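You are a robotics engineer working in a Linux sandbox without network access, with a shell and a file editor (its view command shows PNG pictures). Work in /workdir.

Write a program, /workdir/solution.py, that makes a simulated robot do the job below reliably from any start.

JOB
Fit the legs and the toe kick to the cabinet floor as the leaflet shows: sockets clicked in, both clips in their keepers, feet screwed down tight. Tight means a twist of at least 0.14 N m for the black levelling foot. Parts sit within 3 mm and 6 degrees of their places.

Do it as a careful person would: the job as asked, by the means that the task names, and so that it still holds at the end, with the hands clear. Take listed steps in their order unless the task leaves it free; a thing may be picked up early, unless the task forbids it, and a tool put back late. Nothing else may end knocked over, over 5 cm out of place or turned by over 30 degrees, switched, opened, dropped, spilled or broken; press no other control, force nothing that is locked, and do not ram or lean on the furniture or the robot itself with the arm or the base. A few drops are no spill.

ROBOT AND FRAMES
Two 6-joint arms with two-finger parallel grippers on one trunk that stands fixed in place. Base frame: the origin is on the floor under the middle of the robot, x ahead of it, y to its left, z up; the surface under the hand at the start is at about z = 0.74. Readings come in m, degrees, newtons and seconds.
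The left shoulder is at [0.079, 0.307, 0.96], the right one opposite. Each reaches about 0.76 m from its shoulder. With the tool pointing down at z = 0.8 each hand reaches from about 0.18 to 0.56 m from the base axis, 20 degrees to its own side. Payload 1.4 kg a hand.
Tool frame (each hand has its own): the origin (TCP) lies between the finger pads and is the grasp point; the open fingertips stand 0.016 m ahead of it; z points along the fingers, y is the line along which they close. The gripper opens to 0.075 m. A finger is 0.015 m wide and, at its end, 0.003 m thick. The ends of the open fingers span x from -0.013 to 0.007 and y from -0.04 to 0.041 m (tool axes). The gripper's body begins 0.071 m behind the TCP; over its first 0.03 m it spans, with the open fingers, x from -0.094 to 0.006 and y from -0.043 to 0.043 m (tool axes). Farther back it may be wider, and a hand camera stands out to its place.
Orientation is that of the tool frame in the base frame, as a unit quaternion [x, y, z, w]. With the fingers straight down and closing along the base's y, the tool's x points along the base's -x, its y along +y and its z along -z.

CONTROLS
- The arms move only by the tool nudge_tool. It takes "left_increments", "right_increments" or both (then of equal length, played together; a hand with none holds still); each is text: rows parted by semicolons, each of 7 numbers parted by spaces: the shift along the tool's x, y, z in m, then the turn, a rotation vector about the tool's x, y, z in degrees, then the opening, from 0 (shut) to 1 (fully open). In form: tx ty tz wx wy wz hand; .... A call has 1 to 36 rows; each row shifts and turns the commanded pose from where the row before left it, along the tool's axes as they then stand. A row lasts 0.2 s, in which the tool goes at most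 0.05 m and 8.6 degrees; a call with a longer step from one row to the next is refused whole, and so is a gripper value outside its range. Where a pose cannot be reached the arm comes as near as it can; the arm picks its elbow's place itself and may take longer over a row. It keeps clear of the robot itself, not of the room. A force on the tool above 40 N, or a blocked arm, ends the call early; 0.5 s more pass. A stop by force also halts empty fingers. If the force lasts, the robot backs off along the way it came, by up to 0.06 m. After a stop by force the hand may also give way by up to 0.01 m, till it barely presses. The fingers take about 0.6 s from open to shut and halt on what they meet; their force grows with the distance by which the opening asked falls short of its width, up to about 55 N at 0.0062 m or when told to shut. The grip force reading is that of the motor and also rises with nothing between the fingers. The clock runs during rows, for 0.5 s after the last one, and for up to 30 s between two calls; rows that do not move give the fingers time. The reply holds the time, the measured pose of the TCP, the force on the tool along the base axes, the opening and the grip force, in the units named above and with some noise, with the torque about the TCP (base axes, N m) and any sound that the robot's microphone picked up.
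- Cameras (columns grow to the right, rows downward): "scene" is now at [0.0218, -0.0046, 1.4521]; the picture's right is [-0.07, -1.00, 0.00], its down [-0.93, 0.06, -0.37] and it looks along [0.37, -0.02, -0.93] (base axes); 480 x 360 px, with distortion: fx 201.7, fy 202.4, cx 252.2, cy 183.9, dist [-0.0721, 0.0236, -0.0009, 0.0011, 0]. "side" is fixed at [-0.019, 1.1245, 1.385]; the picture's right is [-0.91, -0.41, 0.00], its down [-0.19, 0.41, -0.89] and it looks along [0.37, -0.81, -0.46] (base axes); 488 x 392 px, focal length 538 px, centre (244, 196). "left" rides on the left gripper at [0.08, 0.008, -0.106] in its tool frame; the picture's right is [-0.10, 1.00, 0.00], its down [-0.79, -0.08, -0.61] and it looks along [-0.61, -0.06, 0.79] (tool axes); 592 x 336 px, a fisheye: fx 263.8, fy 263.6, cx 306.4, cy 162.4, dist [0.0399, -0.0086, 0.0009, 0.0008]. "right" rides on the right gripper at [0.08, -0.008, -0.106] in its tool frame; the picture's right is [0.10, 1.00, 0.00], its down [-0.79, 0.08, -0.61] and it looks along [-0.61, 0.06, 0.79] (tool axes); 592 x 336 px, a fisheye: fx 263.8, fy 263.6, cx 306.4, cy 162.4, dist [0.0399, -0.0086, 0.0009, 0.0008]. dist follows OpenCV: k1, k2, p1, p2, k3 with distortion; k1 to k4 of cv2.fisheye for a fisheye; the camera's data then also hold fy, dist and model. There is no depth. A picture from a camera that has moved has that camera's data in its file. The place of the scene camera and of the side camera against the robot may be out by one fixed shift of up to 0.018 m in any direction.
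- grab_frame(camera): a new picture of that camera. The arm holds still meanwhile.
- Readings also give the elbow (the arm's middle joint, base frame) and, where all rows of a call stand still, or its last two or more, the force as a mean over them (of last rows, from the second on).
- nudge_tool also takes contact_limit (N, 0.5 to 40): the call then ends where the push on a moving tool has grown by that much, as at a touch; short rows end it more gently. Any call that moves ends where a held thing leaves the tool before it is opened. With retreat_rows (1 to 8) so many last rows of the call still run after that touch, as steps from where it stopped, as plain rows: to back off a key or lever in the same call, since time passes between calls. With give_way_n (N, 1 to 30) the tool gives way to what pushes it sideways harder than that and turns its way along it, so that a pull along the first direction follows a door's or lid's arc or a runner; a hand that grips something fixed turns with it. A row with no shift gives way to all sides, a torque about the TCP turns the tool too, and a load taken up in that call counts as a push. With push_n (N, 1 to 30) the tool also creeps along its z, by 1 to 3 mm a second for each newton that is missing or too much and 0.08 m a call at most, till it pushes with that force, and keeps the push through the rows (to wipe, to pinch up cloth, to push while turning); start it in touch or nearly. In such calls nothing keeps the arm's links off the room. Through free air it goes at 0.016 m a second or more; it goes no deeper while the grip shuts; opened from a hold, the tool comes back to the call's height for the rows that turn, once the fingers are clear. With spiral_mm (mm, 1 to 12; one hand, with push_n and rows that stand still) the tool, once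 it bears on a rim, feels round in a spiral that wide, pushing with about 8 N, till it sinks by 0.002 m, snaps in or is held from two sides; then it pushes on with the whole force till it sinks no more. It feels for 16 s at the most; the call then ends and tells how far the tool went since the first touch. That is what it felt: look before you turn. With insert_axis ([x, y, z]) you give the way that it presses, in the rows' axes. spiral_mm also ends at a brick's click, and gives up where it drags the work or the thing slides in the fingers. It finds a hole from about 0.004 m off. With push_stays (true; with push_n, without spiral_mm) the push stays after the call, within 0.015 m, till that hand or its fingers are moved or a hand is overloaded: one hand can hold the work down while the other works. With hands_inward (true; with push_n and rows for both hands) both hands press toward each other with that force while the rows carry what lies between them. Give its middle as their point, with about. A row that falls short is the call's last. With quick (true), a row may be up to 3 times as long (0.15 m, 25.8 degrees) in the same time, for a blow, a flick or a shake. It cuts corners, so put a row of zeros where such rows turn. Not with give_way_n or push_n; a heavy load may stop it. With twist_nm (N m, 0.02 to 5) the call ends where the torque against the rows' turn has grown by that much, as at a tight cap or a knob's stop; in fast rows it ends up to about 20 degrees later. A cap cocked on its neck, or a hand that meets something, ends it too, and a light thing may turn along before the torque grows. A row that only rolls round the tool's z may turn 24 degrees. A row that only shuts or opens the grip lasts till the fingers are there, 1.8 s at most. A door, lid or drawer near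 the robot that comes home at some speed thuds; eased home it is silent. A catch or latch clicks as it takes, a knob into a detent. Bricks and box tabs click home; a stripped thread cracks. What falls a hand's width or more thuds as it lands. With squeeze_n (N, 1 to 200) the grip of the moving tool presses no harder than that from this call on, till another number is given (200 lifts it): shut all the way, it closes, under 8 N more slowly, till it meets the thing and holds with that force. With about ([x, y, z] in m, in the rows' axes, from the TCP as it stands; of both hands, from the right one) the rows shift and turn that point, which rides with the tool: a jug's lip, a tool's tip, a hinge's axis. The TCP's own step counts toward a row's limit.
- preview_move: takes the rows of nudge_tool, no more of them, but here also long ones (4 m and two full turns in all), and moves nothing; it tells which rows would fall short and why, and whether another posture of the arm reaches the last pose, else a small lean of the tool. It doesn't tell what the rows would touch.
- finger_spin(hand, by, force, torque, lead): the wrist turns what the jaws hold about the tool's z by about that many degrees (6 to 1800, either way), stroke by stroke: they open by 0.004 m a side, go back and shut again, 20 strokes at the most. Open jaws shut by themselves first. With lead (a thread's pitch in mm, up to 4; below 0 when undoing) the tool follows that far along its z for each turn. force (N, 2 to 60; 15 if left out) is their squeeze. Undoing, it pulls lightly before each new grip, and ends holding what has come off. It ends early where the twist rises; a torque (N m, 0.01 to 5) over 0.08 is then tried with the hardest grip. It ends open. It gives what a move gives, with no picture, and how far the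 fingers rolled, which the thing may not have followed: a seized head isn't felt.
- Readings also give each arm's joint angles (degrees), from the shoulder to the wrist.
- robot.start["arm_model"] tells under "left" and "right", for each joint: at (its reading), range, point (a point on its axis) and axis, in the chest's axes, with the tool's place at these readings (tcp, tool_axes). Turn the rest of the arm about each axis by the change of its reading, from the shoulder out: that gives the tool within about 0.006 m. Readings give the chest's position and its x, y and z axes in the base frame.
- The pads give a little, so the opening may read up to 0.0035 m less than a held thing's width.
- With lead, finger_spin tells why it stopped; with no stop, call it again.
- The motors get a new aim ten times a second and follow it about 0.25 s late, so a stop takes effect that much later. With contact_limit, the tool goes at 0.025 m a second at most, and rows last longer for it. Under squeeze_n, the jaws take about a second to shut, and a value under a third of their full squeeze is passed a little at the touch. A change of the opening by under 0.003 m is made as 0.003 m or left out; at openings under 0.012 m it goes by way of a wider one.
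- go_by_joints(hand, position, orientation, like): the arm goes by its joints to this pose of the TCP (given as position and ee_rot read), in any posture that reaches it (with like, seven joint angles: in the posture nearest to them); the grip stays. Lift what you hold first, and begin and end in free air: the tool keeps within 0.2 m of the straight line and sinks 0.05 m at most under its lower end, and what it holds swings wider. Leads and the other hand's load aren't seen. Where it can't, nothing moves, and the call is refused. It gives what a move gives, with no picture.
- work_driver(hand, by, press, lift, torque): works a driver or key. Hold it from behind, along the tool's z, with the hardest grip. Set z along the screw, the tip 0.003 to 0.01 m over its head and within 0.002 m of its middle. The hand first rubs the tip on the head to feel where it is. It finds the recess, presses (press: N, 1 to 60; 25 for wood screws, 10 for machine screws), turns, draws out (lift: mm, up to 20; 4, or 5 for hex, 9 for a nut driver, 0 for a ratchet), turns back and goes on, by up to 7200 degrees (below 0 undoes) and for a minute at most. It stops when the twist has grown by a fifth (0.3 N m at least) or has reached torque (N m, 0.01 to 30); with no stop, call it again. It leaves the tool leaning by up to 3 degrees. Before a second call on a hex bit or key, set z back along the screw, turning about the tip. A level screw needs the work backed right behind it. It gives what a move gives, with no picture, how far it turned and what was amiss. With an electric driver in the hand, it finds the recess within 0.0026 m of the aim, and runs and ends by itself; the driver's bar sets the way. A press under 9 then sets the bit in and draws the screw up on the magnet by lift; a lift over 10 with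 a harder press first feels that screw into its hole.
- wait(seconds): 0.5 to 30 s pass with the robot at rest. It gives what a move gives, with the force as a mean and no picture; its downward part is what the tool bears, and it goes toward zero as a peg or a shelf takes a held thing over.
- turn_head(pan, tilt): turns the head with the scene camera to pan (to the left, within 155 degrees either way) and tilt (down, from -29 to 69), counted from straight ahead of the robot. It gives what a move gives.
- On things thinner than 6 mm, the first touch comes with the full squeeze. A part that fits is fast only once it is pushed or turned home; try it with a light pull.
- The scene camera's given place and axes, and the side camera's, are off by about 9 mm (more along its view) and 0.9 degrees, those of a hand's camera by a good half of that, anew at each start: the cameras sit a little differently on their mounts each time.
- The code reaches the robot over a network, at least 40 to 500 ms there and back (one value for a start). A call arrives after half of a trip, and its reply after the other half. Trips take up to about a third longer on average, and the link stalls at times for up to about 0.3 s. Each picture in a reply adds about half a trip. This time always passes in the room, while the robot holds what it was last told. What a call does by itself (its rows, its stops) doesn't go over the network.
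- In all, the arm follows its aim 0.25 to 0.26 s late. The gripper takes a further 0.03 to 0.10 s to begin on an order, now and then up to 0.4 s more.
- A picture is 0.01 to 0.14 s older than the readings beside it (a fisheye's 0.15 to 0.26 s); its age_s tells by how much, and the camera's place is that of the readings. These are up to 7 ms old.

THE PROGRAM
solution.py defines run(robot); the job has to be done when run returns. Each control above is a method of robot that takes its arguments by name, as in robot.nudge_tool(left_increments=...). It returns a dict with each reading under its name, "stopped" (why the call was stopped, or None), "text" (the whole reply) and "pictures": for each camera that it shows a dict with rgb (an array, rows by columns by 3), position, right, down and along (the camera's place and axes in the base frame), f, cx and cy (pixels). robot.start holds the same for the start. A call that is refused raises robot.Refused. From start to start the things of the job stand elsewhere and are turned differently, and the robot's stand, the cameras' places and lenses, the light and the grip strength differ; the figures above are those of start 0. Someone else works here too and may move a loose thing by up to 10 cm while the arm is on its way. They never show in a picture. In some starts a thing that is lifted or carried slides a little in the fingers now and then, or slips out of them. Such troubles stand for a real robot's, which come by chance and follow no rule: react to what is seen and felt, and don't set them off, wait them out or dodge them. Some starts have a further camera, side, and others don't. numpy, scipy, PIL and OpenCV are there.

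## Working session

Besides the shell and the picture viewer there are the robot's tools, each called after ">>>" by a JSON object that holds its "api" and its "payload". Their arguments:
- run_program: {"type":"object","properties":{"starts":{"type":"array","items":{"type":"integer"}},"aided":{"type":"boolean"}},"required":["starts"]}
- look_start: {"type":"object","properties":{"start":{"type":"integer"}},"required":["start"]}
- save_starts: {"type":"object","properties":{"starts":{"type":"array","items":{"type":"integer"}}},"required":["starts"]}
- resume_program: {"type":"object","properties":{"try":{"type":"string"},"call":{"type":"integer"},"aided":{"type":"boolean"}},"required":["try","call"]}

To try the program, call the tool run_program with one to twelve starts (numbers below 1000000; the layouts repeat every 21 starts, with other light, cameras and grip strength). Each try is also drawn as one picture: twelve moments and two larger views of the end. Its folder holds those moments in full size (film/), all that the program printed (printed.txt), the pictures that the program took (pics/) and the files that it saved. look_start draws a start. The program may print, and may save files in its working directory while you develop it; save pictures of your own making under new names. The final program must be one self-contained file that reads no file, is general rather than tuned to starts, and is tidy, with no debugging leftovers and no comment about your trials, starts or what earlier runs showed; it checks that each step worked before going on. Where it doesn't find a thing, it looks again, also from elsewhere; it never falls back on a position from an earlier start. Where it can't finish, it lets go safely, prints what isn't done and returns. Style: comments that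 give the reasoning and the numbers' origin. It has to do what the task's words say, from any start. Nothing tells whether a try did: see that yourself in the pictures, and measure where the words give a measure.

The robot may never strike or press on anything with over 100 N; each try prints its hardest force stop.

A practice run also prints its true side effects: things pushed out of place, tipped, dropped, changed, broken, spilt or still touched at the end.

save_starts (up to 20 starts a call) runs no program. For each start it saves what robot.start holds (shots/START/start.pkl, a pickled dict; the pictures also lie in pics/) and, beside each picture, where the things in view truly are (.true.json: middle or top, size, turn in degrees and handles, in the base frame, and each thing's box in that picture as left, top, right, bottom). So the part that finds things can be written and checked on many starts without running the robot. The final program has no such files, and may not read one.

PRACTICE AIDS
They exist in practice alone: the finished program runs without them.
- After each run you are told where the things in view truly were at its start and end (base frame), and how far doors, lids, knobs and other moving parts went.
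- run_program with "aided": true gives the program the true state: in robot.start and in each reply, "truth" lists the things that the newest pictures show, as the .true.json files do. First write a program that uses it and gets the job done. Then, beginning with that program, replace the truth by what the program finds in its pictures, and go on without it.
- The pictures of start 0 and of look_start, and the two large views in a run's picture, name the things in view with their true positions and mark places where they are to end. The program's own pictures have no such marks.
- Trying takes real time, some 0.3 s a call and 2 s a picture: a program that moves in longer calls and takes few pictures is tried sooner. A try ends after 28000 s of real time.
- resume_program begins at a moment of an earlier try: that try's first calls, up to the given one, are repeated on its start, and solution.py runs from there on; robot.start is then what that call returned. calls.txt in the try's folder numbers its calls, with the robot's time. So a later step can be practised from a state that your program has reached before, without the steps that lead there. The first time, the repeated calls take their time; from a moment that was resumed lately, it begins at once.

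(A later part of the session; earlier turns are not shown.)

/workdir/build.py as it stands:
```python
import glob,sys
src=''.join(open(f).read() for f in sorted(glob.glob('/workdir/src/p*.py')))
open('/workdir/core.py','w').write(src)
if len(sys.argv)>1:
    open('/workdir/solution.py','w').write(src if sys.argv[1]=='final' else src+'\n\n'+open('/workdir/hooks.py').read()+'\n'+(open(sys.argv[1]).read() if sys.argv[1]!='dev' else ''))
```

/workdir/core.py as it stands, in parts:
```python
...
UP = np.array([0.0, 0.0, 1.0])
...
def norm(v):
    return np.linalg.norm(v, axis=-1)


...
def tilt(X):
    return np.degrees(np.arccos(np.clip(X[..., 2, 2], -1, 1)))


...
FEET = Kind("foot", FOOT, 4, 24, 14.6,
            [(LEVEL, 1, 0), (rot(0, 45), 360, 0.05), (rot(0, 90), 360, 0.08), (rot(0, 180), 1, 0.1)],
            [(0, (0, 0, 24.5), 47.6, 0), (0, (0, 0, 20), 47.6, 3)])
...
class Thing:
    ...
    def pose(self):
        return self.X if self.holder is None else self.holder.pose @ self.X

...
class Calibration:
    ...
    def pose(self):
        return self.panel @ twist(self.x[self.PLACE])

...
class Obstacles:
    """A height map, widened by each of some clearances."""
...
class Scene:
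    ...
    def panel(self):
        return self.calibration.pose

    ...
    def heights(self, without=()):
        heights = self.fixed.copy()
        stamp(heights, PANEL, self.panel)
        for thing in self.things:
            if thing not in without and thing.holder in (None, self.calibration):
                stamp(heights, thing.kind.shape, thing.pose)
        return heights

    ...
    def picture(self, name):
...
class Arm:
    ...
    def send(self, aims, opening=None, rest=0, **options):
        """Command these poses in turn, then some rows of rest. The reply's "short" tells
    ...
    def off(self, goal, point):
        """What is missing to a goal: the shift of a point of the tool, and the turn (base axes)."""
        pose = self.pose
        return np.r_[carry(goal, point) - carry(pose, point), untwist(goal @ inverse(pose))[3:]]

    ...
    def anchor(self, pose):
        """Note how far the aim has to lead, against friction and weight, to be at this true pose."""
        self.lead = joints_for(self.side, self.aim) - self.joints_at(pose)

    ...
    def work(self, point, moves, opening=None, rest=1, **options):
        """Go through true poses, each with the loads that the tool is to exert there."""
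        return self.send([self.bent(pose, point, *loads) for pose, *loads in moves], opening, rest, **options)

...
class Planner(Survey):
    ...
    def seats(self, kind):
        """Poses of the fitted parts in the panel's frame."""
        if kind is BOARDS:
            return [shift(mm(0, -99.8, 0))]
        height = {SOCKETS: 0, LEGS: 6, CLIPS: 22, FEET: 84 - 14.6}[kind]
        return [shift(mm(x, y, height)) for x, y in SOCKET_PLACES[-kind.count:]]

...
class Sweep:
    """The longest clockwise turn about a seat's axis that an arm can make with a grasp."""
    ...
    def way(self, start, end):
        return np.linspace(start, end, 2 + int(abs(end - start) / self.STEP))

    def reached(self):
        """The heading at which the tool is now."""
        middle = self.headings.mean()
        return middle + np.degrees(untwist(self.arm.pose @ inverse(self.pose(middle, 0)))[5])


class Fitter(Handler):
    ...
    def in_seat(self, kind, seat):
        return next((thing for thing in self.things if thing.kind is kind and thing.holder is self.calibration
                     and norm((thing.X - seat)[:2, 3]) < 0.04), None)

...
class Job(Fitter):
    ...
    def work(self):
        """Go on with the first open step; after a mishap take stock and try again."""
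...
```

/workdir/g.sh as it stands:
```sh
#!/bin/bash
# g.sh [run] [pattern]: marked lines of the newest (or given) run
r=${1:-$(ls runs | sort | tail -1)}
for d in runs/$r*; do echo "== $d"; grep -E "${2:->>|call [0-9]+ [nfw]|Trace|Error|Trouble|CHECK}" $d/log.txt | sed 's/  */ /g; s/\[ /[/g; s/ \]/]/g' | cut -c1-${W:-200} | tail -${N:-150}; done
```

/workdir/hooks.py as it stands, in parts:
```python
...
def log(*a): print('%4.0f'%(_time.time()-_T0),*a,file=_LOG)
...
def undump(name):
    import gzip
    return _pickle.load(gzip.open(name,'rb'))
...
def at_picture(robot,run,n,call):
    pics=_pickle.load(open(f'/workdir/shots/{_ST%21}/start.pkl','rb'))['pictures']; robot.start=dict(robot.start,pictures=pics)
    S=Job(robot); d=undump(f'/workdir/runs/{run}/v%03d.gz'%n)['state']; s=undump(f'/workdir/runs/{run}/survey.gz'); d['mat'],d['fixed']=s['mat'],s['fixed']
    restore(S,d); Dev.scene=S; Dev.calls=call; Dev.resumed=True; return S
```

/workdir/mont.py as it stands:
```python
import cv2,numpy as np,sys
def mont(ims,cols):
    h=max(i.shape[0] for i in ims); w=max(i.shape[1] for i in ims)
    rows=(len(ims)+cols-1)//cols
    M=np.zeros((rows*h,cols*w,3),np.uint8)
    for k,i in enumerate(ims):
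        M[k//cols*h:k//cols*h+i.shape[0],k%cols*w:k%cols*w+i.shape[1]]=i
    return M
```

```bash
cd /workdir; sed 's/  */ /g' runs/047_start106/log.txt | grep -v learn | awk '$1>=436 && $1<468' | cut -c1-220; python3 - <<'E'
from rv import *
for n in range(46,58):
    d=undump('/workdir/runs/047_start106/v%03d.gz'%n)
    print(n,d['name'],[(u['centre'],u['yaw'],u['tilt']) for u in d['truth'] if 'board' in u['name']], d['state']['arms']['right']['joints'])
E
```

```text
 436 settle 3 [-2. -0.2 -1.9] [0. 0.4 0.1]
 438 settle 3 [-0.2 0.2 -0.4] [-0.1 0.1 -0.2]
 440 >> grasped leg w30.8 call 301
 449 picture 54 right call 305
 450 see True q0.49 s0.49 n78 c0.64 [-2.3 2.1 -0.1] [ 2.5 1.2 36.5] leg [1 1 0] y3 t4/1 d0.15
 450 >> watch 54 q0.49 [-87.2 7.8 -1.2] [-3.4 -1.8 32.5] TRUE [-89.8 9.2 -2. ] y29 t1
 452 call 306 nudge_tool {} right hand out of reach, approached as far as the arm can: row 7 (row 7: the arm is stretched; short by 0.007 m and 1.0 degrees)
 452 settle 1 [ -2.4 -4.1 -19.6] [ 0.9 1.6 -1.3]
 454 >> lower 818.5:-1.2 808.4:-2.7 815.1:1.3 [-94.6 10.8 -8.3] [ 0.9 -2.2 -2.6]
 456 call 311 nudge_tool {} right hand out of reach, approached as far as the arm can: row 3 (row 3: the arm is stretched; short by 0.026 m and 0.0 degrees)
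 456 plan leg [398 278 788] left c1.0 g265 w0.0 lean9 room26 roll-11 -> lean7 room29 roll7 [395 184 764] final 0.1s
 459 call 312 nudge_tool {} heard: thud
 462 picture 55 left call 316
 463 see True q0.56 s0.54 n62 c0.80 [ 1.1 -5.5 -2.1] [-2.6 -1.3 -1.4] leg [-5 3 7] y-1 t4/0 d0.23
 463 see True q0.61 s0.60 n54 c0.83 [ 1. -2.6 -2.2] [-2.4 -1. -0. ] foot [-2 -2 1] y0 t3/10 d0.28
 463 plan leg [402 278 786] left c1.1 g265 w0.0 lean8 room27 roll-11 -> lean7 room29 roll8 [394 183 764] final 0.1s
 466 settle 3 [-0.1 0.1 0.5] [-0.5 -0. 0. ]
 467 settle 2 [-0.5 0.7 -0.2] [-0.1 0.1 -0.2]
46 left [([0.255, 0.093, 0.782], -90.0, 0)] [-62.8   3.   97.1  80.1  -3.2   6.4]
47 left [([0.255, 0.093, 0.782], -90.0, 0)] [-62.8   3.   97.1  80.2  -3.2   6.4]
48 left [([0.255, 0.093, 0.782], -90.0, 0)] [-62.8   2.9  97.1  80.2  -3.1   6.5]
49 left [([0.255, 0.093, 0.782], -90.0, 0)] [-62.8   2.9  97.1  80.2  -3.1   6.5]
50 left [([0.255, 0.093, 0.782], -90.0, 0)] [-62.8   2.9  97.1  80.2  -3.1   6.5]
51 left [([0.255, 0.093, 0.782], -90.0, 0)] [-62.8   2.9  97.1  80.2  -3.1   6.5]
52 left [([0.255, 0.093, 0.782], -90.0, 0)] [-62.8   2.9  97.1  80.2  -3.1   6.6]
53 right [([0.255, 0.093, 0.782], -90.0, 0)] [ 4.2 62.1 53.1 13.2 -2.4  3.4]
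54 right [([0.255, 0.093, 0.782], -90.0, 0)] [60.1 64.2 54.  10.  -1.8  2.7]
55 left [([0.369, 0.139, 0.012], -19.0, 103)] [-64.1   1.9  96.7  81.1  -3.4   7. ]
56 left [([0.369, 0.139, 0.012], -19.0, 103)] [-64.1   1.9  96.7  81.1  -3.4   7. ]
57 left [([0.369, 0.139, 0.012], -19.0, 103)] [-64.1   1.9  96.6  81.1  -3.4   7. ]
```

```bash
cd /workdir; ls runs/047_start106 | grep -v "^v\|^cp"; grep -nE "^ *(30[4-9]|31[0-3])\b" runs/047_start106/calls.txt | cut -c1-420;  sed 's/  */ /g' runs/047_start106/log.txt | grep "plan leg" | tail -5 | cut -c1-200; S=1.2 python3 rv.py 047_start106 53 54
```

```text
calls.txt
film
film.png
log.txt
pics
printed.txt
solution.py
survey.gz
304:304 592.4 s wait
305:305 592.5 s grab_frame
306:306 595.5 s nudge_tool
307:307 596.6 s nudge_tool
308:308 598.0 s nudge_tool
309:309 599.1 s nudge_tool
310:310 600.7 s nudge_tool
311:311 602.0 s nudge_tool
312:312 610.0 s nudge_tool
313:313 614.0 s nudge_tool
 390 plan leg [687 358 781] left c10.6 g173 w0.0 lean38 room7 roll7 -> lean37 room29 roll6 [412 -76 764] final 0.3s
 426 plan leg [ 731 -262 779] right c12.0 g127 w0.0 lean52 room13 roll3 -> lean52 room22 roll30 [400 20 758] STAGE 0.3s
 434 plan leg [ 733 -265 780] right c12.3 g223 w0.0 lean52 room12 roll0 -> lean52 room12 roll3 [400 280 740] STAGE 0.6s
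 456 plan leg [398 278 788] left c1.0 g265 w0.0 lean9 room26 roll-11 -> lean7 room29 roll7 [395 184 764] final 0.1s
 463 plan leg [402 278 786] left c1.1 g265 w0.0 lean8 room27 roll-11 -> lean7 room29 roll8 [394 183 764] final 0.1s
```

View /workdir/tmp/a.png

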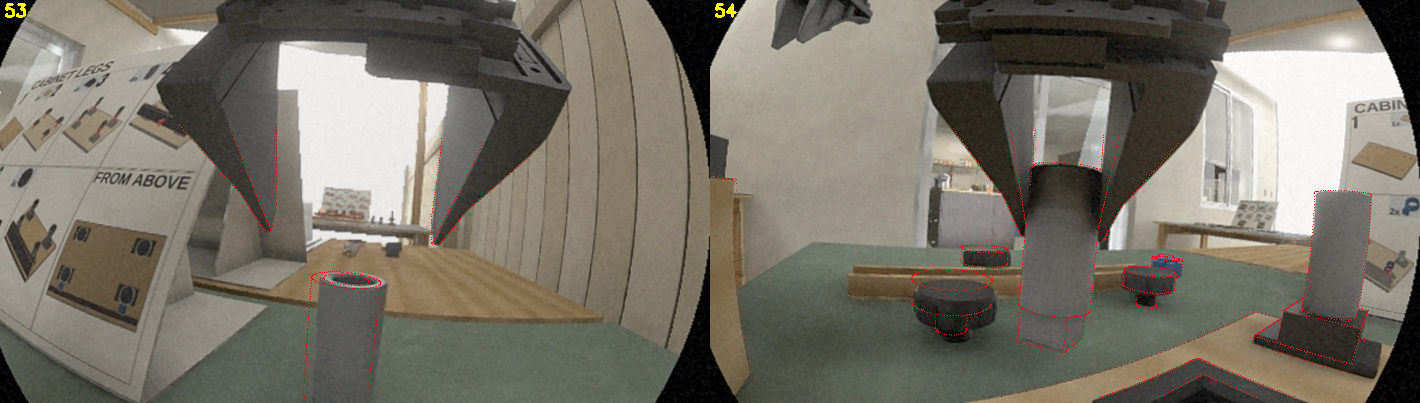

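```bash
cd /workdir; sed 's/  */ /g' runs/047_start107/log.txt | grep -v "learn" | awk '/== STEP foot/{n++} n==4' | grep -v "settle\|>> work" | cut -c1-200 | head -70
```

```text
1241 == STEP foot [334. -34.] call 810 t1769 cpu87
1241 plan foot [419 572 759] left c1.6 g25 w0.0 lean8 room21 roll6 -> lean7 room20 roll4 [334 -34 827] final 0.0s
1245 picture 109 left call 813
1246 add foot [-1 2 4] y0 t2/0 d0.22
1246 plan foot [418 577 759] left c1.6 g25 w0.0 lean8 room20 roll5 -> lean7 room20 roll4 [334 -34 827] final 0.0s
1249 >> grasped foot w46.2 call 819
1254 picture 110 left call 822
1254 see True q0.75 s0.75 n89 c0.89 [ 0. -0.1 -0.7] [ 0.6 -1.3 0.1] foot [-1 4 0] y0 t1/1 d0.17
1254 >> watch 110 q0.75 [ 1.4 -4.7 42.4] [0.1 1.1 2.6] TRUE [-0. -6.1 42.1] y3 t1
1258 picture 111 left call 826
1258 see True q0.70 s0.70 n82 c0.89 [ 0.2 0.4 -0.2] [ 0.7 -0.3 -0.1] foot [-2 4 0] y0 t1/1 d0.17
1258 >> watch 111 q0.70 [-0.5 -0.4 21.9] [-0.6 0.5 -0.4] TRUE [-2. -2.1 22.1] y0 t1
1272 picture 112 left call 834
1272 see True q0.81 s0.81 n95 c0.84 [-1.2 -0.1 1.5] [-0.4 -0.5 0. ] foot [0 1 1] y0 t1/0 d0.20
1272 >> measure 112 True q0.81 [-1.2 -0.1 11.1] [-0.4 -0.5 0. ] TRUE [ 0. 0. 10.1] y-0 t0
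1275 picture 113 left call 840
1276 see True q0.82 s0.81 n115 c0.87 [-1.5 0.6 -0.1] [-0.2 -0.6 -0. ] foot [-1 0 -1] y0 t1/0 d0.17
1276 >> measure 113 True q0.82 [-1.5 0.6 9.5] [-0.2 -0.6 -0. ] TRUE [-0. -0. 10.1] y0 t0
1288 >> stroke left [-292.5 -525. ] lean0 False -525 h7.9
1293 picture 114 left call 849
1293 see True q0.83 s0.83 n116 c0.88 [-1.7 0.7 0.4] [-0.2 -0.8 0. ] foot [-1 0 0] y0 t1/0 d0.17
1293 >> measure 114 True q0.83 [-1.7 0.7 8.3] [-0.2 -0.8 0. ] TRUE [-0. -0. 8.1] y-3 t0
1306 >> stroke left [-292.5 -525. ] lean0 False -524 h6.7
1311 picture 115 left call 857
1311 see True q0.82 s0.81 n115 c0.88 [-1.7 0.5 0.2] [-0.4 -0.7 0. ] foot [-1 0 0] y0 t1/0 d0.17
1311 >> measure 115 True q0.82 [-1.7 0.5 6.9] [-0.4 -0.7 0. ] TRUE [-0. -0. 7.1] y-7 t0
1323 >> stroke left [-292.5 -525. ] lean0 False -525 h5.3
1329 picture 116 left call 866
1329 see True q0.82 s0.82 n114 c0.88 [-1.8 0.5 -0.1] [-0.1 -0.8 0. ] foot [-1 0 0] y0 t1/0 d0.17
1329 >> measure 116 True q0.82 [-1.8 0.5 5.2] [-0.1 -0.8 0. ] TRUE [-0.1 -0.1 5.1] y1 t0
1342 >> stroke left [-292.5 -525. ] lean0 False -524 h3.6
1348 picture 117 left call 877
1348 see True q0.83 s0.82 n116 c0.88 [-1.5 0.8 0.3] [-0.2 -0.7 0. ] foot [-1 0 1] y0 t1/0 d0.17
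1348 >> measure 117 True q0.83 [-1.5 0.8 3.8] [-0.2 -0.7 0. ] TRUE [-0. -0.1 3.1] y-3 t0
1359 >> stroke left [-292.5 -525. ] lean0 False -525 h2.2
1365 picture 118 left call 886
1365 see True q0.83 s0.82 n116 c0.88 [-1.7 0.6 -0. ] [-0.5 -0.6 0. ] foot [-1 0 0] y0 t1/0 d0.17
1365 >> measure 118 True q0.83 [-1.7 0.6 2.2] [-0.5 -0.6 0. ] TRUE [-0. -0.1 2.1] y7 t0
1378 >> stroke left [-292.5 -525. ] lean0 False -525 h0.6
1383 picture 119 left call 896
1383 see True q0.82 s0.81 n113 c0.88 [-1.5 0.5 -0.6] [-0.2 -0.6 -0. ] foot [-1 0 0] y0 t1/0 d0.17
1383 >> measure 119 True q0.82 [-1.5 0.5 -0. ] [-0.2 -0.6 -0. ] TRUE [-0.1 -0.1 0.1] y4 t0
1393 call 898 nudge_tool {'twist_nm': 0.07} stopped in row 30 (left hand): the held thing left the tool; the commanded pose is now the measured one
1405 >> stroke left [-292.5 -525. ] lean0 False -515 h0.0
1411 picture 120 left call 914
1412 see False q0.25 s0.23 n35 c0.39 [0. 0. 0.] [0. 0. 0.] foot!=leg [-17 -28 49] y0 t0/104 d0.17
1412 >> measure 120 False q0.25 [0. 0. 0.] [0. 0. 0.] TRUE [ 30. -17.1 -48.9] y7 t104
1415 >> stroke left [-292.5 -525. ] lean0 False -292 h0.0
1419 >> stroke left [-292.5 -525. ] lean0 False -292 h0.0
1423 >> stroke left [-292.5 -525. ] lean0 False -292 h0.0
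1423 !! TROUBLE the foot does not come tight call 929 pic 120 attempt step screw_down
1423 CHECKPOINT 929
1426 picture 121 scene call 931
1431 picture 122 right call 934
1432 CHECKPOINT 934
```

```bash
cd /workdir; sed 's/  */ /g' runs/047_start107/log.txt | grep -v "learn" | awk '$1>=1383 && $1<=1406' | cut -c1-170; echo; for r in 107 108 109 110 111; do grep -B8 ">> stroke.*True" runs/047_start$r/log.txt | grep -E "work|stroke|call" | sed 's/  */ /g' | awk '{ if ($3=="work") printf "%s ", $(NF-1); else print " | " substr($0,1,110)}'; done
```

```text
1383 picture 119 left call 896
1383 see True q0.82 s0.81 n113 c0.88 [-1.5 0.5 -0.6] [-0.2 -0.6 -0. ] foot [-1 0 0] y0 t1/0 d0.17
1383 >> measure 119 True q0.82 [-1.5 0.5 -0. ] [-0.2 -0.6 -0. ] TRUE [-0.1 -0.1 0.1] y4 t0
1383 settle 0 [-0.3 -0.3 -0.7] [ 0. 0.1 -0.1]
1393 call 898 nudge_tool {'twist_nm': 0.07} stopped in row 30 (left hand): the held thing left the tool; the commanded pose is now the measured one
1393 >> work 898 F [-1.4 -1.1 0.8] T [0.02, 0.03, 0.01] w18.2
1394 >> work 899 F [-3.3 -0.7 -2.2] T [-0.03, 0.06, 0.04] w0.0
1395 >> work 900 F [-1.1 -5.6 1.9] T [-0.02, 0.06, 0.05] w0.0
1396 >> work 901 F [-1.7 -4.7 2.2] T [0.01, 0.02, 0.08] w0.0
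1397 >> work 902 F [-0.5 -4.8 1.7] T [-0.03, 0.02, 0.06] w0.0
1398 >> work 903 F [ 0. -5.2 2.7] T [0.0, 0.01, 0.01] w0.0
1400 >> work 904 F [ 0.6 -4.4 1.9] T [-0.02, 0.03, 0.03] w0.0
1401 >> work 905 F [-3.9 0.6 0. ] T [-0.04, -0.02, 0.03] w0.0
1402 >> work 906 F [ 0.9 -3.4 0.5] T [-0.01, 0.01, 0.05] w0.0
1403 >> work 907 F [ 0.1 -2.2 0.5] T [-0.03, 0.06, -0.01] w0.0
1405 >> stroke left [-292.5 -525. ] lean0 False -515 h0.0

0.27] 0.28] 0.38] 0.5]  |  875 >> stroke left [-255. -487.5] lean0 True -487 h0.0
 | 1043 picture 95 right call 705
0.46] 0.42] 0.54]  | 1064 >> stroke right [-217.5 -442.5] lean8 True -440 h0.0
0.28] 0.29] 0.4] 0.57]  | 1239 >> stroke left [-255. -495.] lean0 True -495 h0.0
0.43] 0.39] 0.45] 0.69]  |  907 >> stroke right [ -90. -225.] lean30 True -224 h0.0
0.04]  | 1070 >> stroke left [-120. -270.] lean30 False -270 h0.0
-0.03] 0.33] 0.28] 0.42] 0.66]  | 1089 >> stroke left [-120. -270.] lean30 True -270 h0.0
0.25] 0.29] 0.4] 0.63]  | 1250 >> stroke left [ -82.5 -315. ] lean0 True -314 h0.0
0.43] 0.35] 0.45] 0.6]  | 1424 >> stroke right [ -37.5 -262.5] lean0 True -260 h0.2
-0.02] -0.06] 0.05] 0.1] 0.22] 0.43] 0.64]  | 1059 call 770 nudge_tool {} left hand out of reach, approached as far as the arm can: row 1 (row 1: the arm ca
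 | 1059 >> stroke left [-150. -262.5] lean38 True -158 h0.0
0.06]  | 1230 >> stroke right [ -90. -247.5] lean15 False -247 h0.0
-0.04] 0.42] 0.34] 0.5]  | 1245 call 887 nudge_tool {} right hand out of reach, approached as far as the arm can: row 1 (row 1: the arm c
 | 1245 >> stroke right [ -90. -247.5] lean15 True -245 h0.0
0.25] 0.27] 0.39] 0.56]  | 1394 >> stroke left [ -97.5 -322.5] lean8 True -323 h0.0
0.51] 0.35] 0.43] 0.65]  | 1592 >> stroke right [ -45. -285.] lean8 True -283 h0.0
 | 1404 call 924 nudge_tool {'twist_nm': 0.07} stopped in row 12 (left hand): the torque grew by the amount asked
-0.04] 0.06] 0.13] 0.28] 0.49]  | 1410 >> stroke left [-135. -255.] lean38 True -204 h0.0
0.28] 0.26] 0.27] 0.27] 0.29] 0.26] 0.44] 0.68]  | 1894 >> stroke right [-105. -217.5] lean52 True -224 h0.0
0.35] 0.28] 0.35] 0.5]  | 2113 >> stroke left [ -82.5 -315. ] lean0 True -314 h0.0
0.42] 0.3] 0.41] 0.55]  | 2314 >> stroke right [ -45. -262.5] lean8 True -261 h0.4
 |  973 call 656 nudge_tool {'twist_nm': 0.07} stopped in row 4 (right hand): the torque grew by the amount asked
-0.04] 0.03] 0.12] 0.26] 0.45] 0.74]  |  983 >> stroke right [ -97.5 -225. ] lean38 True -109 h0.0
0.39] 0.33] 0.45] 0.55]  | 1156 >> stroke left [ -82.5 -307.5] lean8 True -306 h0.0
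0.36] 0.28] 0.37] 0.57]  | 1334 >> stroke right [ -37.5 -270. ] lean0 True -269 h0.0
0.42] 0.31] 0.41] 0.59]  | 1538 >> stroke left [ -82.5 -322.5] lean8 True -321 h0.0
```

```bash
cd /workdir; cat > e9.py <<'E'
@guarded
def run(robot):
    S=at_picture(robot,'047_start107',119,896)
    seat=min(S.seats(FEET),key=lambda X:norm((S.panel@X)[:2,3]-[.334,-.034])); foot=S.in_seat(FEET,seat); obstacles=Obstacles(S.heights([foot]))
    sweep = min((Sweep(arm, seat, grasp, obstacles) for arm in [S.arms['left']] for grasp in FEET.grasps[(tilt(FEET.grasps) > 125)&(FEET.costs==0)]), key=lambda sweep: sweep.cost)
    arm=sweep.arm; now=first=sweep.headings[0]; log(sweep.headings[[0,-1]],sweep.reached())
    arm.anchor(sweep.pose(first,0)); arm.send([], 0, rest=2, squeeze_n=14)
    for step in (45,45,45,45,45):
        r=arm.work(sweep.tip,[(sweep.pose(p,0),-2*UP) for p in sweep.way(now,max(now-step,sweep.headings[-1]))],twist_nm=0.07)
        now=sweep.reached(); o=arm.off(sweep.pose(now,0),sweep.tip); log('>> now',now,o[:3]*1000,np.degrees(o[3:]))
    arm.send([],0.064,rest=3); S.picture('left')
E
python3 build.py e9.py
```

```text
(no output)
```

```bash
cd /workdir; W=210 N=200 ./g.sh 047_start119 "TROUBLE|== |plan |call [0-9]+ [nfw]" | awk '$1>560'| head -60
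```

```text
== runs/047_start119
 566 == result leg True [0. 0. 0.] [0. 0. 0.] TRUE [0.6 0.5 0.] y-2 t0
 566 == STEP leg [503. -30.] call 429 t804 cpu74
 566 plan leg [490 -347 779] right c2.7 g123 w0.0 lean22 room29 roll-7 -> lean22 room18 roll-10 [503 -30 764] final 0.1s
 571 plan leg [492 -347 779] right c2.7 g123 w0.0 lean22 room29 roll-7 -> lean22 room18 roll-9 [503 -30 764] final 0.1s
 600 == result leg True [0. 0. 0.] [0. 0. 0.] TRUE [-0.1 0.4 0.] y-1 t0
 600 == STEP leg [397. 239.] call 458 t850 cpu76
 600 plan leg [599 424 780] left c3.0 g75 w0.0 lean22 room12 roll-1 -> lean22 room20 roll22 [397 239 764] final 0.0s
 606 plan leg [598 424 779] left c3.0 g75 w0.0 lean22 room12 roll-3 -> lean22 room20 roll22 [397 239 764] final 0.0s
 634 == result leg True [0. 0. 0.] [0. 0. 0.] TRUE [0.4 -0.1 0.] y0 t0
 634 == STEP leg [379. -21.] call 484 t897 cpu79
 634 plan leg [624 347 779] left c3.8 g267 w0.0 lean22 room8 roll3 -> lean22 room28 roll26 [379 -21 764] final 0.0s
 637 plan leg [626 346 779] left c4.0 g268 w0.0 lean30 room16 roll3 -> lean30 room29 roll26 [379 -21 764] final 0.0s
 663 == result leg True [-0. 0. 0.] [0. 0. 0.] TRUE [-0.4 0.5 0.] y-1 t0
 663 == STEP toe kick [568. 95.] call 511 t941 cpu80
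 663 plan toe kick [285 223 783] left c8.3 g7 w0.6 lean30 room20 roll-46 -> lean30 room5 roll99 [568 95 758] final 0.0s
 667 plan toe kick [284 220 783] left c7.9 g7 w0.6 lean30 room20 roll-46 -> lean30 room6 roll99 [567 96 758] final 0.0s
 672 call 520 nudge_tool {} stopped in row 5 (left hand): the force on the tool passed its limit at 43 N (the readings are from after the stop); the commanded pose is now the measured one
 672 !! TROUBLE the left hand has met something call 520 pic 70 attempt step fit_board place_board bring carry_out grasp close_on settle
 675 == STEP toe kick [568. 96.] call 522 t965 cpu82
 675 plan toe kick [284 220 783] left c9.9 g7 w0.6 lean30 room20 roll-46 -> lean30 room6 roll99 [568 96 758] final 0.0s
 679 plan toe kick [284 219 783] left c9.7 g7 w0.6 lean30 room20 roll-46 -> lean30 room6 roll99 [567 96 758] final 0.1s
 683 call 532 nudge_tool {'squeeze_n': 200} stopped in row 1 (left hand): the force on the tool passed its limit at 44 N (the readings are from after the stop); the commanded pose is now the measured one
 696 call 541 nudge_tool {} heard: pop | stopped in row 6 (left hand): the force on the tool passed its limit at 53 N (the readings are from after the stop); the commanded pose is now the measured one
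 696 !! TROUBLE the left arm was stopped on its way: stopped in row 6 (left hand): the force on the tool passed its limit at 53 N (the readings are from after the stop); the commanded pose is now the measured o
 698 plan toe kick [546 107 868] left c3.4 g0 w0.6 lean30 room13 roll90 -> lean30 room13 roll90 [300 200 740] STAGE 1.8s
 700 call 542 nudge_tool {} left hand out of reach, approached as far as the arm can: row 3 (row 3: joint 4 at its end (1 is at the shoulder); short by 0.01 m and 0.0 degrees) | heard: snap
 700 !! TROUBLE the left arm was stopped on its way: out of reach call 542 pic 72 attempt recover set_down travel follow
 702 plan toe kick [510 124 941] left c3.4 g0 w0.6 lean30 room13 roll90 -> lean30 room13 roll90 [300 200 740] STAGE 1.5s
 715 == STEP toe kick [567. 95.] call 552 t1024 cpu86
 715 plan toe kick [295 195 790] left c9.1 g360 w0.6 lean24 room14 roll83 -> lean23 room5 roll95 [567 95 758] final 0.0s
 717 plan toe kick [295 194 783] left c9.1 g360 w0.6 lean23 room14 roll84 -> lean23 room5 roll95 [567 96 758] final 0.0s
 771 plan toe kick [563 102 800] left c20.5 g6 w0.6 lean37 room7 roll96 -> lean38 room7 roll97 [567 96 758] final 1.9s
 777 plan toe kick [563 102 800] left c20.6 g6 w0.6 lean38 room7 roll97 -> lean38 room7 roll97 [567 96 758] final 1.4s
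 782 call 606 nudge_tool {} stopped in row 5 (left hand): the force on the tool passed its limit at 41 N (the readings are from after the stop); the commanded pose is now the measured one
 782 !! TROUBLE the left hand has met something call 606 pic 79 attempt step fit_board place_board grasp close_on settle
 786 == STEP toe kick [568. 96.] call 608 t1126 cpu92
 788 plan toe kick [563 102 800] left c26.5 g6 w0.6 lean38 room7 roll97 -> lean38 room7 roll97 [568 96 758] final 1.7s
 796 plan toe kick [563 102 802] left c26.5 g6 w0.6 lean37 room7 roll97 -> lean38 room7 roll97 [568 96 758] final 2.1s
 803 call 618 nudge_tool {} stopped in row 5 (left hand): the force on the tool passed its limit at 41 N (the readings are from after the stop); the commanded pose is now the measured one
 803 !! TROUBLE the left hand has met something call 618 pic 81 attempt step fit_board place_board grasp close_on settle
 805 call 619 nudge_tool {} left hand out of reach, approached as far as the arm can: row 26 (row 26: joint 4 at its end (1 is at the shoulder); short by 0.012 m and 1.0 degrees)
 805 !! TROUBLE the left arm was stopped on its way: out of reach call 619 pic 81 attempt recover look_round overview park travel follow
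 807 == STEP toe kick [568. 96.] call 621 t1158 cpu97
 809 plan toe kick [563 102 802] left c32.4 g6 w0.6 lean37 room7 roll97 -> lean38 room7 roll97 [568 96 758] final 1.9s
 817 plan toe kick [563 102 800] left c32.4 g6 w0.6 lean37 room7 roll97 -> lean38 room7 roll97 [568 96 758] final 2.5s
 823 !! TROUBLE a toe kick is no longer where it was call 627 pic 84 attempt step fit_board place_board approach
 checkpoint(S); log('== STEP',kind.name,np.round((S.panel@seat)[:2,3]*1000),'call',Dev.calls,'t%.0f'%Dev.t,'cpu%.0f'%_time.process_time()); old(S,kind,seat)
 if Dev.troubles>=MAX_TROUBLES: raise TooMany('too many troubles')
```

```bash
cd /workdir; sed 's/  */ /g' runs/047_start119/log.txt | grep -v "learn" | awk '$1>=663 && $1<=800' | cut -c1-190 | grep -v CHECK; S=1.2 python3 rv.py 047_start119 70 71 76 79
```

```text
 663 picture 69 left call 511
 663 see True q0.78 s0.78 n74 c0.85 [ 0.4 0.2 -0.3] [-0.7 -0.7 0.1] leg [0 1 1] y1 t1/0 d0.21
 663 >> measure 69 True q0.78 [0.6 0.7 1.7] [-0.9 0.4 -0. ] TRUE [-0.4 0.5 0. ] y-1 t0
 663 == result leg True [-0. 0. 0.] [0. 0. 0.] TRUE [-0.4 0.5 0. ] y-1 t0
 663 == STEP toe kick [568. 95.] call 511 t941 cpu80
 663 plan toe kick [285 223 783] left c8.3 g7 w0.6 lean30 room20 roll-46 -> lean30 room5 roll99 [568 95 758] final 0.0s
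 667 picture 70 left call 514
 667 see True q0.78 s0.76 n476 c0.94 [ 2.9 -0.1 0.7] [-0. 0. -0.1] toe kick [0 0 1] y0 t0/0 d0.26
 667 plan toe kick [284 220 783] left c7.9 g7 w0.6 lean30 room20 roll-46 -> lean30 room6 roll99 [567 96 758] final 0.0s
 668 settle 1 [ 0.5 -0.3 -1.3] [ 0.2 0.3 -0.3]
 672 call 520 nudge_tool {} stopped in row 5 (left hand): the force on the tool passed its limit at 43 N (the readings are from after the stop); the commanded pose is now the measured one
 672 !! TROUBLE the left hand has met something call 520 pic 70 attempt step fit_board place_board bring carry_out grasp close_on settle
 675 picture 71 scene call 522
 675 == STEP toe kick [568. 96.] call 522 t965 cpu82
 675 plan toe kick [284 220 783] left c9.9 g7 w0.6 lean30 room20 roll-46 -> lean30 room6 roll99 [568 96 758] final 0.0s
 678 picture 72 left call 525
 679 see True q0.73 s0.72 n438 c0.93 [ 0.9 -0.1 1. ] [-0. -0. 0.] toe kick [ 0 -1 1] y0 t0/0 d0.25
 679 plan toe kick [284 219 783] left c9.7 g7 w0.6 lean30 room20 roll-46 -> lean30 room6 roll99 [567 96 758] final 0.1s
 680 settle 1 [ 1.4 0.8 -1.4] [ 0.2 0. -0.4]
 683 settle 4 [ 3.3 -3.1 -1.7] [-0.3 -1.1 -0.3]
 683 call 532 nudge_tool {'squeeze_n': 200} stopped in row 1 (left hand): the force on the tool passed its limit at 44 N (the readings are from after the stop); the commanded pose is now the
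 686 settle 4 [17.8 -1.7 -0.4] [ 0.3 -6.2 0.5]
 688 >> grasped toe kick w15.8 call 539
 696 call 541 nudge_tool {} heard: pop | stopped in row 6 (left hand): the force on the tool passed its limit at 53 N (the readings are from after the stop); the commanded pose is now the me
 696 !! TROUBLE the left arm was stopped on its way: stopped in row 6 (left hand): the force on the tool passed its limit at 53 N (the readings are from after the stop); the commanded pose i
 698 plan toe kick [546 107 868] left c3.4 g0 w0.6 lean30 room13 roll90 -> lean30 room13 roll90 [300 200 740] STAGE 1.8s
 700 call 542 nudge_tool {} left hand out of reach, approached as far as the arm can: row 3 (row 3: joint 4 at its end (1 is at the shoulder); short by 0.01 m and 0.0 degrees) | heard: snap
 700 !! TROUBLE the left arm was stopped on its way: out of reach call 542 pic 72 attempt recover set_down travel follow
 702 plan toe kick [510 124 941] left c3.4 g0 w0.6 lean30 room13 roll90 -> lean30 room13 roll90 [300 200 740] STAGE 1.5s
 707 picture 73 left call 545
 708 see True q0.67 s0.67 n215 c0.81 [ 0.2 0.1 -0.1] [-0.3 -0.1 -0.4] toe kick [ 0 -2 8] y-0 t0/2 d0.21
 708 >> watch 73 q0.67 [ 84.2 278.2 8.4] [-0. 0.1 3.3] TRUE [ 85.2 280.8 0.5] y3 t2
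 710 settle 2 [-1. 4.8 -1.6] [ 1.1 -0.3 -0.4]
 713 >> lower 820.3:0.6 819.0:8.1 818.7:15.6 [ 78.1 273. -11. ] [0.2 1.6 4.5]
 715 == STEP toe kick [567. 95.] call 552 t1024 cpu86
 715 plan toe kick [295 195 790] left c9.1 g360 w0.6 lean24 room14 roll83 -> lean23 room5 roll95 [567 95 758] final 0.0s
 717 picture 74 left call 555
 717 see True q0.67 s0.67 n426 c0.87 [ 0. -0.2 0.3] [ 0. 0. -0.2] toe kick [-1 -2 1] y0 t0/0 d0.28
 717 plan toe kick [295 194 783] left c9.1 g360 w0.6 lean23 room14 roll84 -> lean23 room5 roll95 [567 96 758] final 0.0s
 719 settle 1 [-1. 0.7 0.9] [ 0.2 0.1 -0.4]
 719 settle 1 [0.2 1.3 1. ] [0.1 0. 0.1]
 721 >> grasped toe kick w15.8 call 560
 727 picture 75 left call 563
 727 see True q0.89 s0.86 n244 c0.86 [-0.3 -0.1 1.6] [-0.4 0.3 -0.1] toe kick [-1 -3 0] y-0 t0/1 d0.20
 727 >> watch 75 q0.89 [-1.1 4.7 26. ] [-0.4 -0.1 -0.7] TRUE [ 1.7 6.7 25.5] y-1 t1
 730 settle 3 [-1.5 0.7 -0.4] [ 0.3 0.3 -0.1]
 732 picture 76 left call 568
 732 see True q0.75 s0.74 n205 c0.88 [ 0.1 0.1 -0.5] [ 0. -0.1 -0.1] toe kick [-1 -2 0] y-0 t0/0 d0.20
 732 >> watch 76 q0.75 [-0.4 -1.5 7.8] [-0.3 0. 0.1] TRUE [2.2 0.7 7.5] y0 t0
 737 settle 5 [2. 1. 3.8] [ 0.1 -0.3 0.1]
 745 >> lower 824.4:-3.4 824.4:0.9 824.0:3.8 823.3:5.2 823.1:5.9 822.8:7.8 821.9:6.7 821.7:9.5 [-2.6 2.1 -1.7] [ 0.1 0.7 -0.1]
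 766 picture 77 left call 594
 767 see True q0.78 s0.76 n674 c0.93 [ 2. -2.6 0.7] [-0.1 -0. 0.4] toe kick [ 1 -2 1] y0 t0/0 d0.36
 769 picture 78 left call 597
 769 see True q0.80 s0.78 n680 c0.90 [ 1.8 1.6 -0.2] [-0.2 -0. -0.5] toe kick [0 0 0] y-0 t0/0 d0.34
 769 >> check_board [ 5.6 -1.4 -0.2] [-0.2 -0.1 0. ] TRUE [ 6.2 1. -0.5] y0 t0
 771 plan toe kick [563 102 800] left c20.5 g6 w0.6 lean37 room7 roll96 -> lean38 room7 roll97 [567 96 758] final 1.9s
 775 picture 79 left call 600
 775 see True q0.81 s0.81 n508 c0.69 [-0. -0.3 0.2] [0. 0. 0.3] toe kick [0 0 0] y-0 t0/0 d0.27
 777 plan toe kick [563 102 800] left c20.6 g6 w0.6 lean38 room7 roll97 -> lean38 room7 roll97 [567 96 758] final 1.4s
 780 settle 3 [-1.6 0.2 -4.3] [-0.2 0.8 0. ]
 782 call 606 nudge_tool {} stopped in row 5 (left hand): the force on the tool passed its limit at 41 N (the readings are from after the stop); the commanded pose is now the measured one
 782 !! TROUBLE the left hand has met something call 606 pic 79 attempt step fit_board place_board grasp close_on settle
 786 picture 80 scene call 608
 786 == STEP toe kick [568. 96.] call 608 t1126 cpu92
 788 plan toe kick [563 102 800] left c26.5 g6 w0.6 lean38 room7 roll97 -> lean38 room7 roll97 [568 96 758] final 1.7s
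 793 picture 81 left call 611
 794 see True q0.69 s0.62 n411 c0.69 [0.1 0.4 2.1] [-0. -0. -0.1] toe kick [0 0 2] y-0 t0/0 d0.25
 796 plan toe kick [563 102 802] left c26.5 g6 w0.6 lean37 room7 roll97 -> lean38 room7 roll97 [568 96 758] final 2.1s
 799 settle 3 [-2.9 1.7 -3. ] [0.1 1.1 0. ]
```

View /workdir/tmp/a.png

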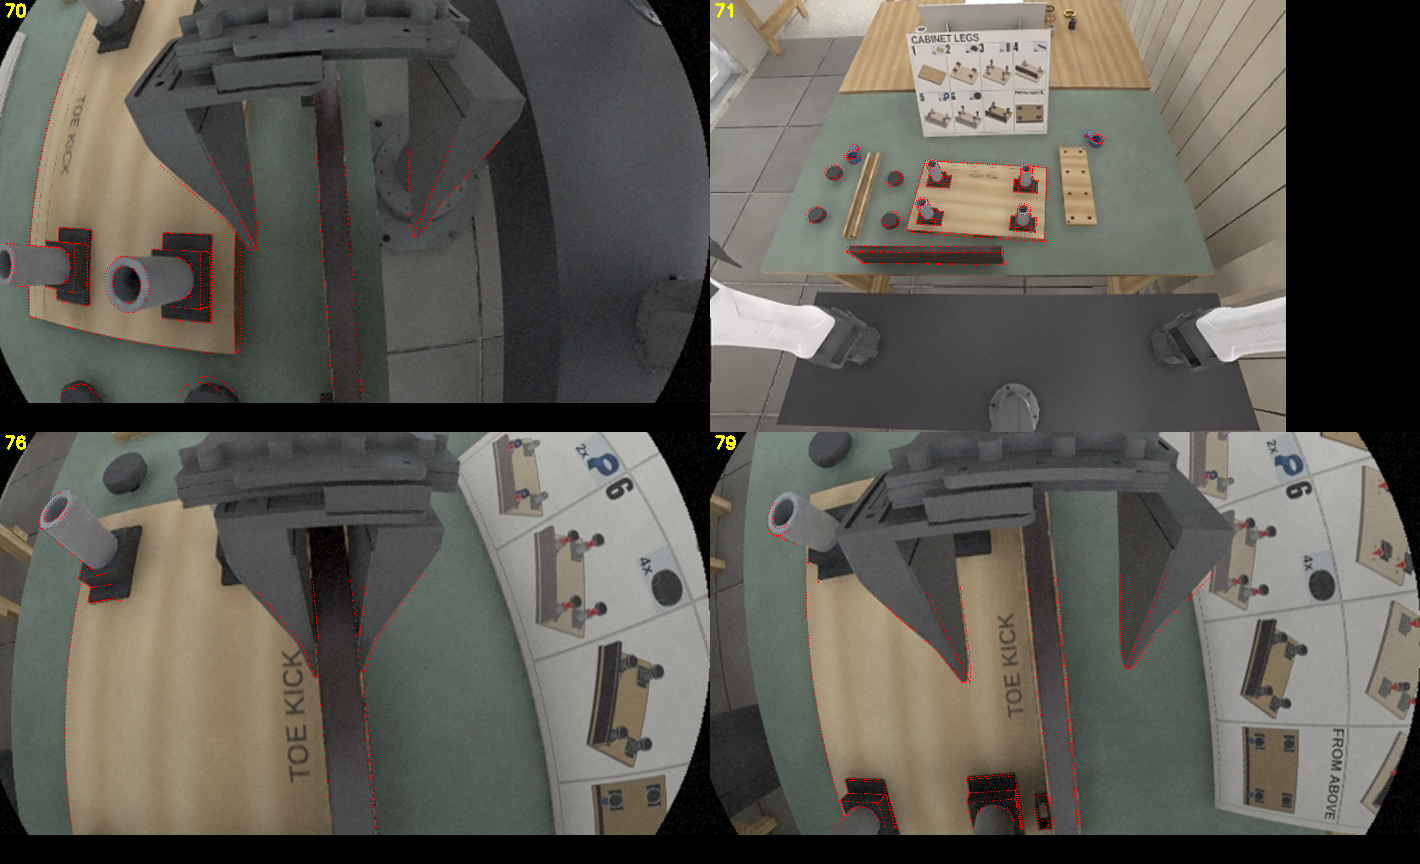

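```bash
cd /workdir; sed 's/  */ /g' runs/047_start105/log.txt | grep -v "learn\|see " | awk '$1>=283 && $1<=366' | cut -c1-150 | head -48; sed 's/  */ /g' runs/047_start105/log.txt | awk '$1>=746 && $1<=753' | cut -c1-170
```

```text
 283 picture 32 right call 180
 283 plan socket [ 519 -521 759] right c5.4 g52 w0.3 lean30 room23 roll-14 -> lean30 room10 roll44 [478 60 758] final 0.0s
 285 settle 3 [-1.1 -1.1 -0.2] [ 0. 0.2 -0.2]
 285 settle 1 [ 0.7 0.7 -1.4] [-0.1 0. 0.2]
 286 >> grasped socket w41.0 call 187
 292 picture 33 right call 190
 293 >> watch 33 q0.64 [ 2. 4.7 35.2] [ 1.8 -1.8 -1. ] TRUE [ 1. 3.3 33.5] y-1 t2
 296 settle 3 [-0.5 -0.9 -1.3] [-0.2 -0. 0.2]
 297 picture 34 right call 195
 298 >> watch 34 q0.66 [-1.2 0.5 19.4] [ 0.1 0.1 -0.2] TRUE [-2.7 -1.1 18.5] y-0 t1
 302 settle 5 [ 0.3 -0.1 -0.2] [-0.2 -0.3 0.1]
 303 >> work 201 [-1.6 -1.7 10.4] [-0.9 0.8 -0.7] F [-0.1 -1.9 16.7] T [-0.36, -0.09, -0.02] w40.8
 303 >> work 202 [-2.9 -0.1 16.4] [-0.9 1. -0.6] F [-2.1 -1.4 -1.2] T [0.0, -0.02, -0.03] w40.8
 305 picture 35 right call 204
 306 >> watch 35 q0.65 [-1.5 1. 15.7] [-0.9 0.8 -0.8] TRUE [-2.7 -0.1 14.5] y-1 t2
 311 settle 5 [-0.3 -0.7 -0.5] [0. 0.1 0.3]
 316 >> work 210 [-4. 4.7 9.9] [ 0.8 1.3 -0.5] F [ 1.4 -0.7 15. ] T [-0.35, -0.06, 0.0] w40.8
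 317 >> work 211 [-2.8 1.6 13.4] [-0. 1.1 -0.4] F [ 1.8 0.7 -1.4] T [-0.02, -0.01, 0.01] w40.8
 319 picture 36 right call 213
 320 >> watch 36 q0.65 [-2.3 1.3 12.7] [-0.3 0.7 -0.2] TRUE [-2.7 -0.1 11.5] y-0 t2
 325 settle 5 [0.2 0.6 0.2] [ 0.2 -0.1 -0. ]
 326 >> work 219 [ 0.3 -2.1 8.9] [-0.6 0.4 -0.5] F [ 0.3 -0.1 14.2] T [-0.34, 0.03, 0.03] w40.8
 327 >> work 220 [-0.1 -1.1 15.7] [-0.7 0.3 -0.6] F [-3.1 -1.5 -0.4] T [-0.01, 0.0, -0.02] w40.8
 328 picture 37 right call 222
 329 >> watch 37 q0.65 [-0.3 -1.3 16.4] [-0.7 0.3 -0.6] TRUE [-1.6 -2. 15.5] y-1 t1
 332 settle 3 [-0.2 -0.1 0.3] [-0. 0. 0.1]
 338 >> work 226 [-2.5 -2.7 8.4] [-0.7 1.1 -0.7] F [-1. -1.9 17.6] T [-0.35, -0.11, -0.01] w40.8
 339 >> work 227 [-4. -1. 15.6] [-0.9 1.1 -0.7] F [-3.7 -2.8 0.1] T [0.05, 0.0, -0.05] w40.8
 340 picture 38 right call 229
 341 >> watch 38 q0.62 [-3.5 -1.1 16. ] [-1. -0.8 -0.4] TRUE [-4.6 -2.2 15.5] y-0 t1
 347 settle 5 [0.6 0.9 1.3] [ 0.2 -0.2 0.1]
 348 >> work 235 [-1.8 -2.7 9. ] [-1.1 0.5 -0.4] F [-3.4 -3.3 14.7] T [-0.31, -0.01, 0.0] w40.8
 349 >> work 236 [-4.8 0.3 15.6] [-0.6 1. -0.3] F [-3.3 -1.6 0.2] T [0.02, -0.02, 0.04] w40.8
 350 picture 39 right call 238
 351 >> watch 39 q0.64 [-4.4 0.6 16.1] [-0.6 0.1 -0.5] TRUE [-4.7 -0.2 15.5] y-0 t1
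 357 settle 5 [0.1 0.2 1.3] [-0.1 -0.2 0.2]
 364 >> work 244 [ 0.7 -1.7 9.1] [-0.8 0.7 -0.7] F [-5.5 -5.4 15.5] T [-0.36, -0.03, 0.03] w40.8
 365 >> work 245 [-1.1 -0.1 14.3] [-0.6 0.8 -0.5] F [-2.7 -1.3 -0.9] T [0.01, 0.01, -0.03] w40.8
 365 !! TROUBLE the socket does not find its seat call 245 pic 39 attempt step fit_socket enter
 365 CHECKPOINT 245
 746 plan clip [ 678 -413 751] right c13.3 g60 w0.5 lean38 room6 roll5 -> lean38 room24 roll-2 [320 180 740] STAGE 0.8s
 750 picture 82 right call 549
 750 learn panel_in q0.91 s0.87 n39 [0.5 9.9 0.6] [ 0.7 -0.1 -0.2] off [ 0.1 0.7 1. -4.3 0.6 1.7] panel err [-1.9 -2. -0.3] 0.4
 750 add clip [ 2 2 -5] y1 t1/0 d0.18
 752 plan clip [ 682 -409 745] right c13.8 g61 w0.5 lean45 room13 roll4 -> lean45 room28 roll-2 [320 180 740] STAGE 0.9s
 753 call 551 nudge_tool {} stopped in row 6 (right hand): the force on the tool passed its limit at 46 N (the readings are from after the stop); the commanded pose is no
 753 !! TROUBLE the right hand has met something call 551 pic 82 attempt step fit_clip bring carry_out grasp close_on settle
 753 CHECKPOINT 551
```

```bash
cd /workdir; sed 's/  */ /g' runs/047_start110/log.txt | grep -v "learn\|settle\|CHECK" | grep -B14 -A6 "TROUBLE" | cut -c1-170
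```

```text
 815 >> work 528 [-0.5 2.6 5.5] [ 0.8 0.2 -0.6] F [ 1.2 0.9 13. ] T [0.23, 0.28, -0.03] w40.8
 816 >> work 529 [-0.7 3. 11.2] [ 0.8 0.3 -0.7] F [-0.6 0. -2. ] T [-0.03, -0.05, 0.0] w40.8
 819 >> work 530 [-1.1 2.7 4.8] [0.8 0.3 1.1] F [ 2.2 0.8 12.2] T [0.22, 0.29, -0.02] w40.8
 821 >> work 531 [-1.5 3.4 11.6] [0.7 0.4 1.1] F [ 0.8 0.2 -3.4] T [-0.03, -0.08, 0.0] w40.8
 824 >> work 532 [-1.1 3.2 4. ] [ 0.6 0.4 -1.9] F [ 3.4 0.2 14.7] T [0.27, 0.1, -0.02] w40.8
 830 picture 75 left call 537
 830 see True q0.68 s0.67 n76 c0.83 [ 1.1 -2. 0.2] [-7.8 -4.8 -2.3] clip [ 0 -1 0] y1 t8/13 d0.26
 830 >> measure 75 True q0.68 [-0.8 1.8 6.2] [-7.1 -4.2 -4.2] TRUE [-2.5 2.8 7. ] y-4 t13
 834 picture 76 left call 540
 834 see True q0.71 s0.70 n53 c0.90 [ 1.2 -1.2 0.5] [-3.2 -2.6 -1.4] clip [ 0 -1 1] y-0 t12/13 d0.27
 834 >> measure 76 True q0.71 [0.3 0.6 6.9] [-10.3 -6.8 -5.5] TRUE [-2.6 2.9 7. ] y-5 t13
 836 picture 77 left call 543
 837 see True q0.74 s0.74 n43 c0.84 [-0.1 -1.7 1.1] [-1.8 -0.5 0.6] clip [-2 -1 3] y0 t14/13 d0.27
 837 >> measure 77 True q0.74 [-0. -0.9 8.2] [-12.2 -7.1 -5. ] TRUE [-2.5 2.8 7. ] y-4 t13
 837 !! TROUBLE the clip is not in its place call 543 pic 77 attempt step check
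 839 picture 78 scene call 545
 839 == STEP toe kick [414. 38.] call 545 t1245 cpu98
 842 picture 79 left call 548
 844 see True q0.70 s0.57 n606 c0.57 [ 0.1 -0.4 0.6] [-1. 0. 0.1] toe kick [0 2 1] y1 t1/0 d0.33
 849 picture 80 right call 552
 849 see True q0.78 s0.75 n501 c0.38 [0. 0.3 0.2] [-0.5 0.1 -0. ] toe kick [0 2 0] y0 t0/0 d0.33
--
1898 == result foot True [ 0. -0. 0.] [0. 0. 0.] TRUE [0.3 0.1 0.1] y-4 t0
1898 == STEP foot [470. 167.] call 1259 t2722 cpu134
1898 plan foot [338 320 756] left c1.4 g24 w0.0 lean0 room21 roll-4 -> lean0 room19 roll44 [470 167 827] final 0.0s
1903 picture 125 left call 1263
1905 add foot [-1 0 2] y0 t1/0 d0.20
1905 plan foot [337 321 757] left c1.4 g24 w0.0 lean0 room21 roll-4 -> lean0 room19 roll44 [470 167 827] final 0.0s
1911 >> grasped foot w46.2 call 1270
1915 picture 126 left call 1273
1915 see True q0.77 s0.76 n72 c0.91 [4.4 1.2 0.3] [ 0.8 -14.6 0.1] foot [0 0 1] y0 t15/1 d0.16
1915 >> watch 126 q0.77 [-5.5 3.8 42.2] [12.4 8.3 0.9] TRUE [-2.6 0.8 40.1] y-6 t1
1919 call 1276 nudge_tool {} left hand out of reach, approached as far as the arm can: row 1 (row 1: joint 4 at its end (1 is at the shoulder); short by 0.009 m and 3.0 d
1922 picture 127 left call 1278
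1922 see True q0.63 s0.63 n74 c0.94 [ 0.8 0.4 -2.4] [ 0.9 -3. 0. ] foot [1 1 0] y0 t5/13 d0.16
1922 >> watch 127 q0.63 [-0.3 11. 17.8] [4.6 2. 0. ] TRUE [ 1.3 8.9 18.1] y-6 t13
1922 !! TROUBLE as the foot sits in the fingers, it cannot be fitted call 1278 pic 127 attempt step fit_foot enter line_up
1927 picture 128 scene call 1280
1927 plan foot [160 524 995] left c3.1 g0 w0.0 lean18 room27 roll3 -> lean18 room27 roll3 [320 340 740] STAGE 0.1s
1933 picture 129 left call 1283
1933 see True q0.58 s0.58 n73 c0.89 [-0.8 -1. 1. ] [-1.8 1.3 0. ] foot [-1 -1 1] y0 t4/20 d0.16
1933 >> watch 129 q0.58 [-175. -161.8 -52.6] [-3.2 -1.5 -0.6] TRUE [-175.2 -160.7 -53.9] y-6 t20
1938 >> lower 782.0:2.0 779.6:1.2 777.7:1.0 777.1:5.1 [-169.7 -152.5 -85.1] [ 0.3 -0.6 1.6]
```

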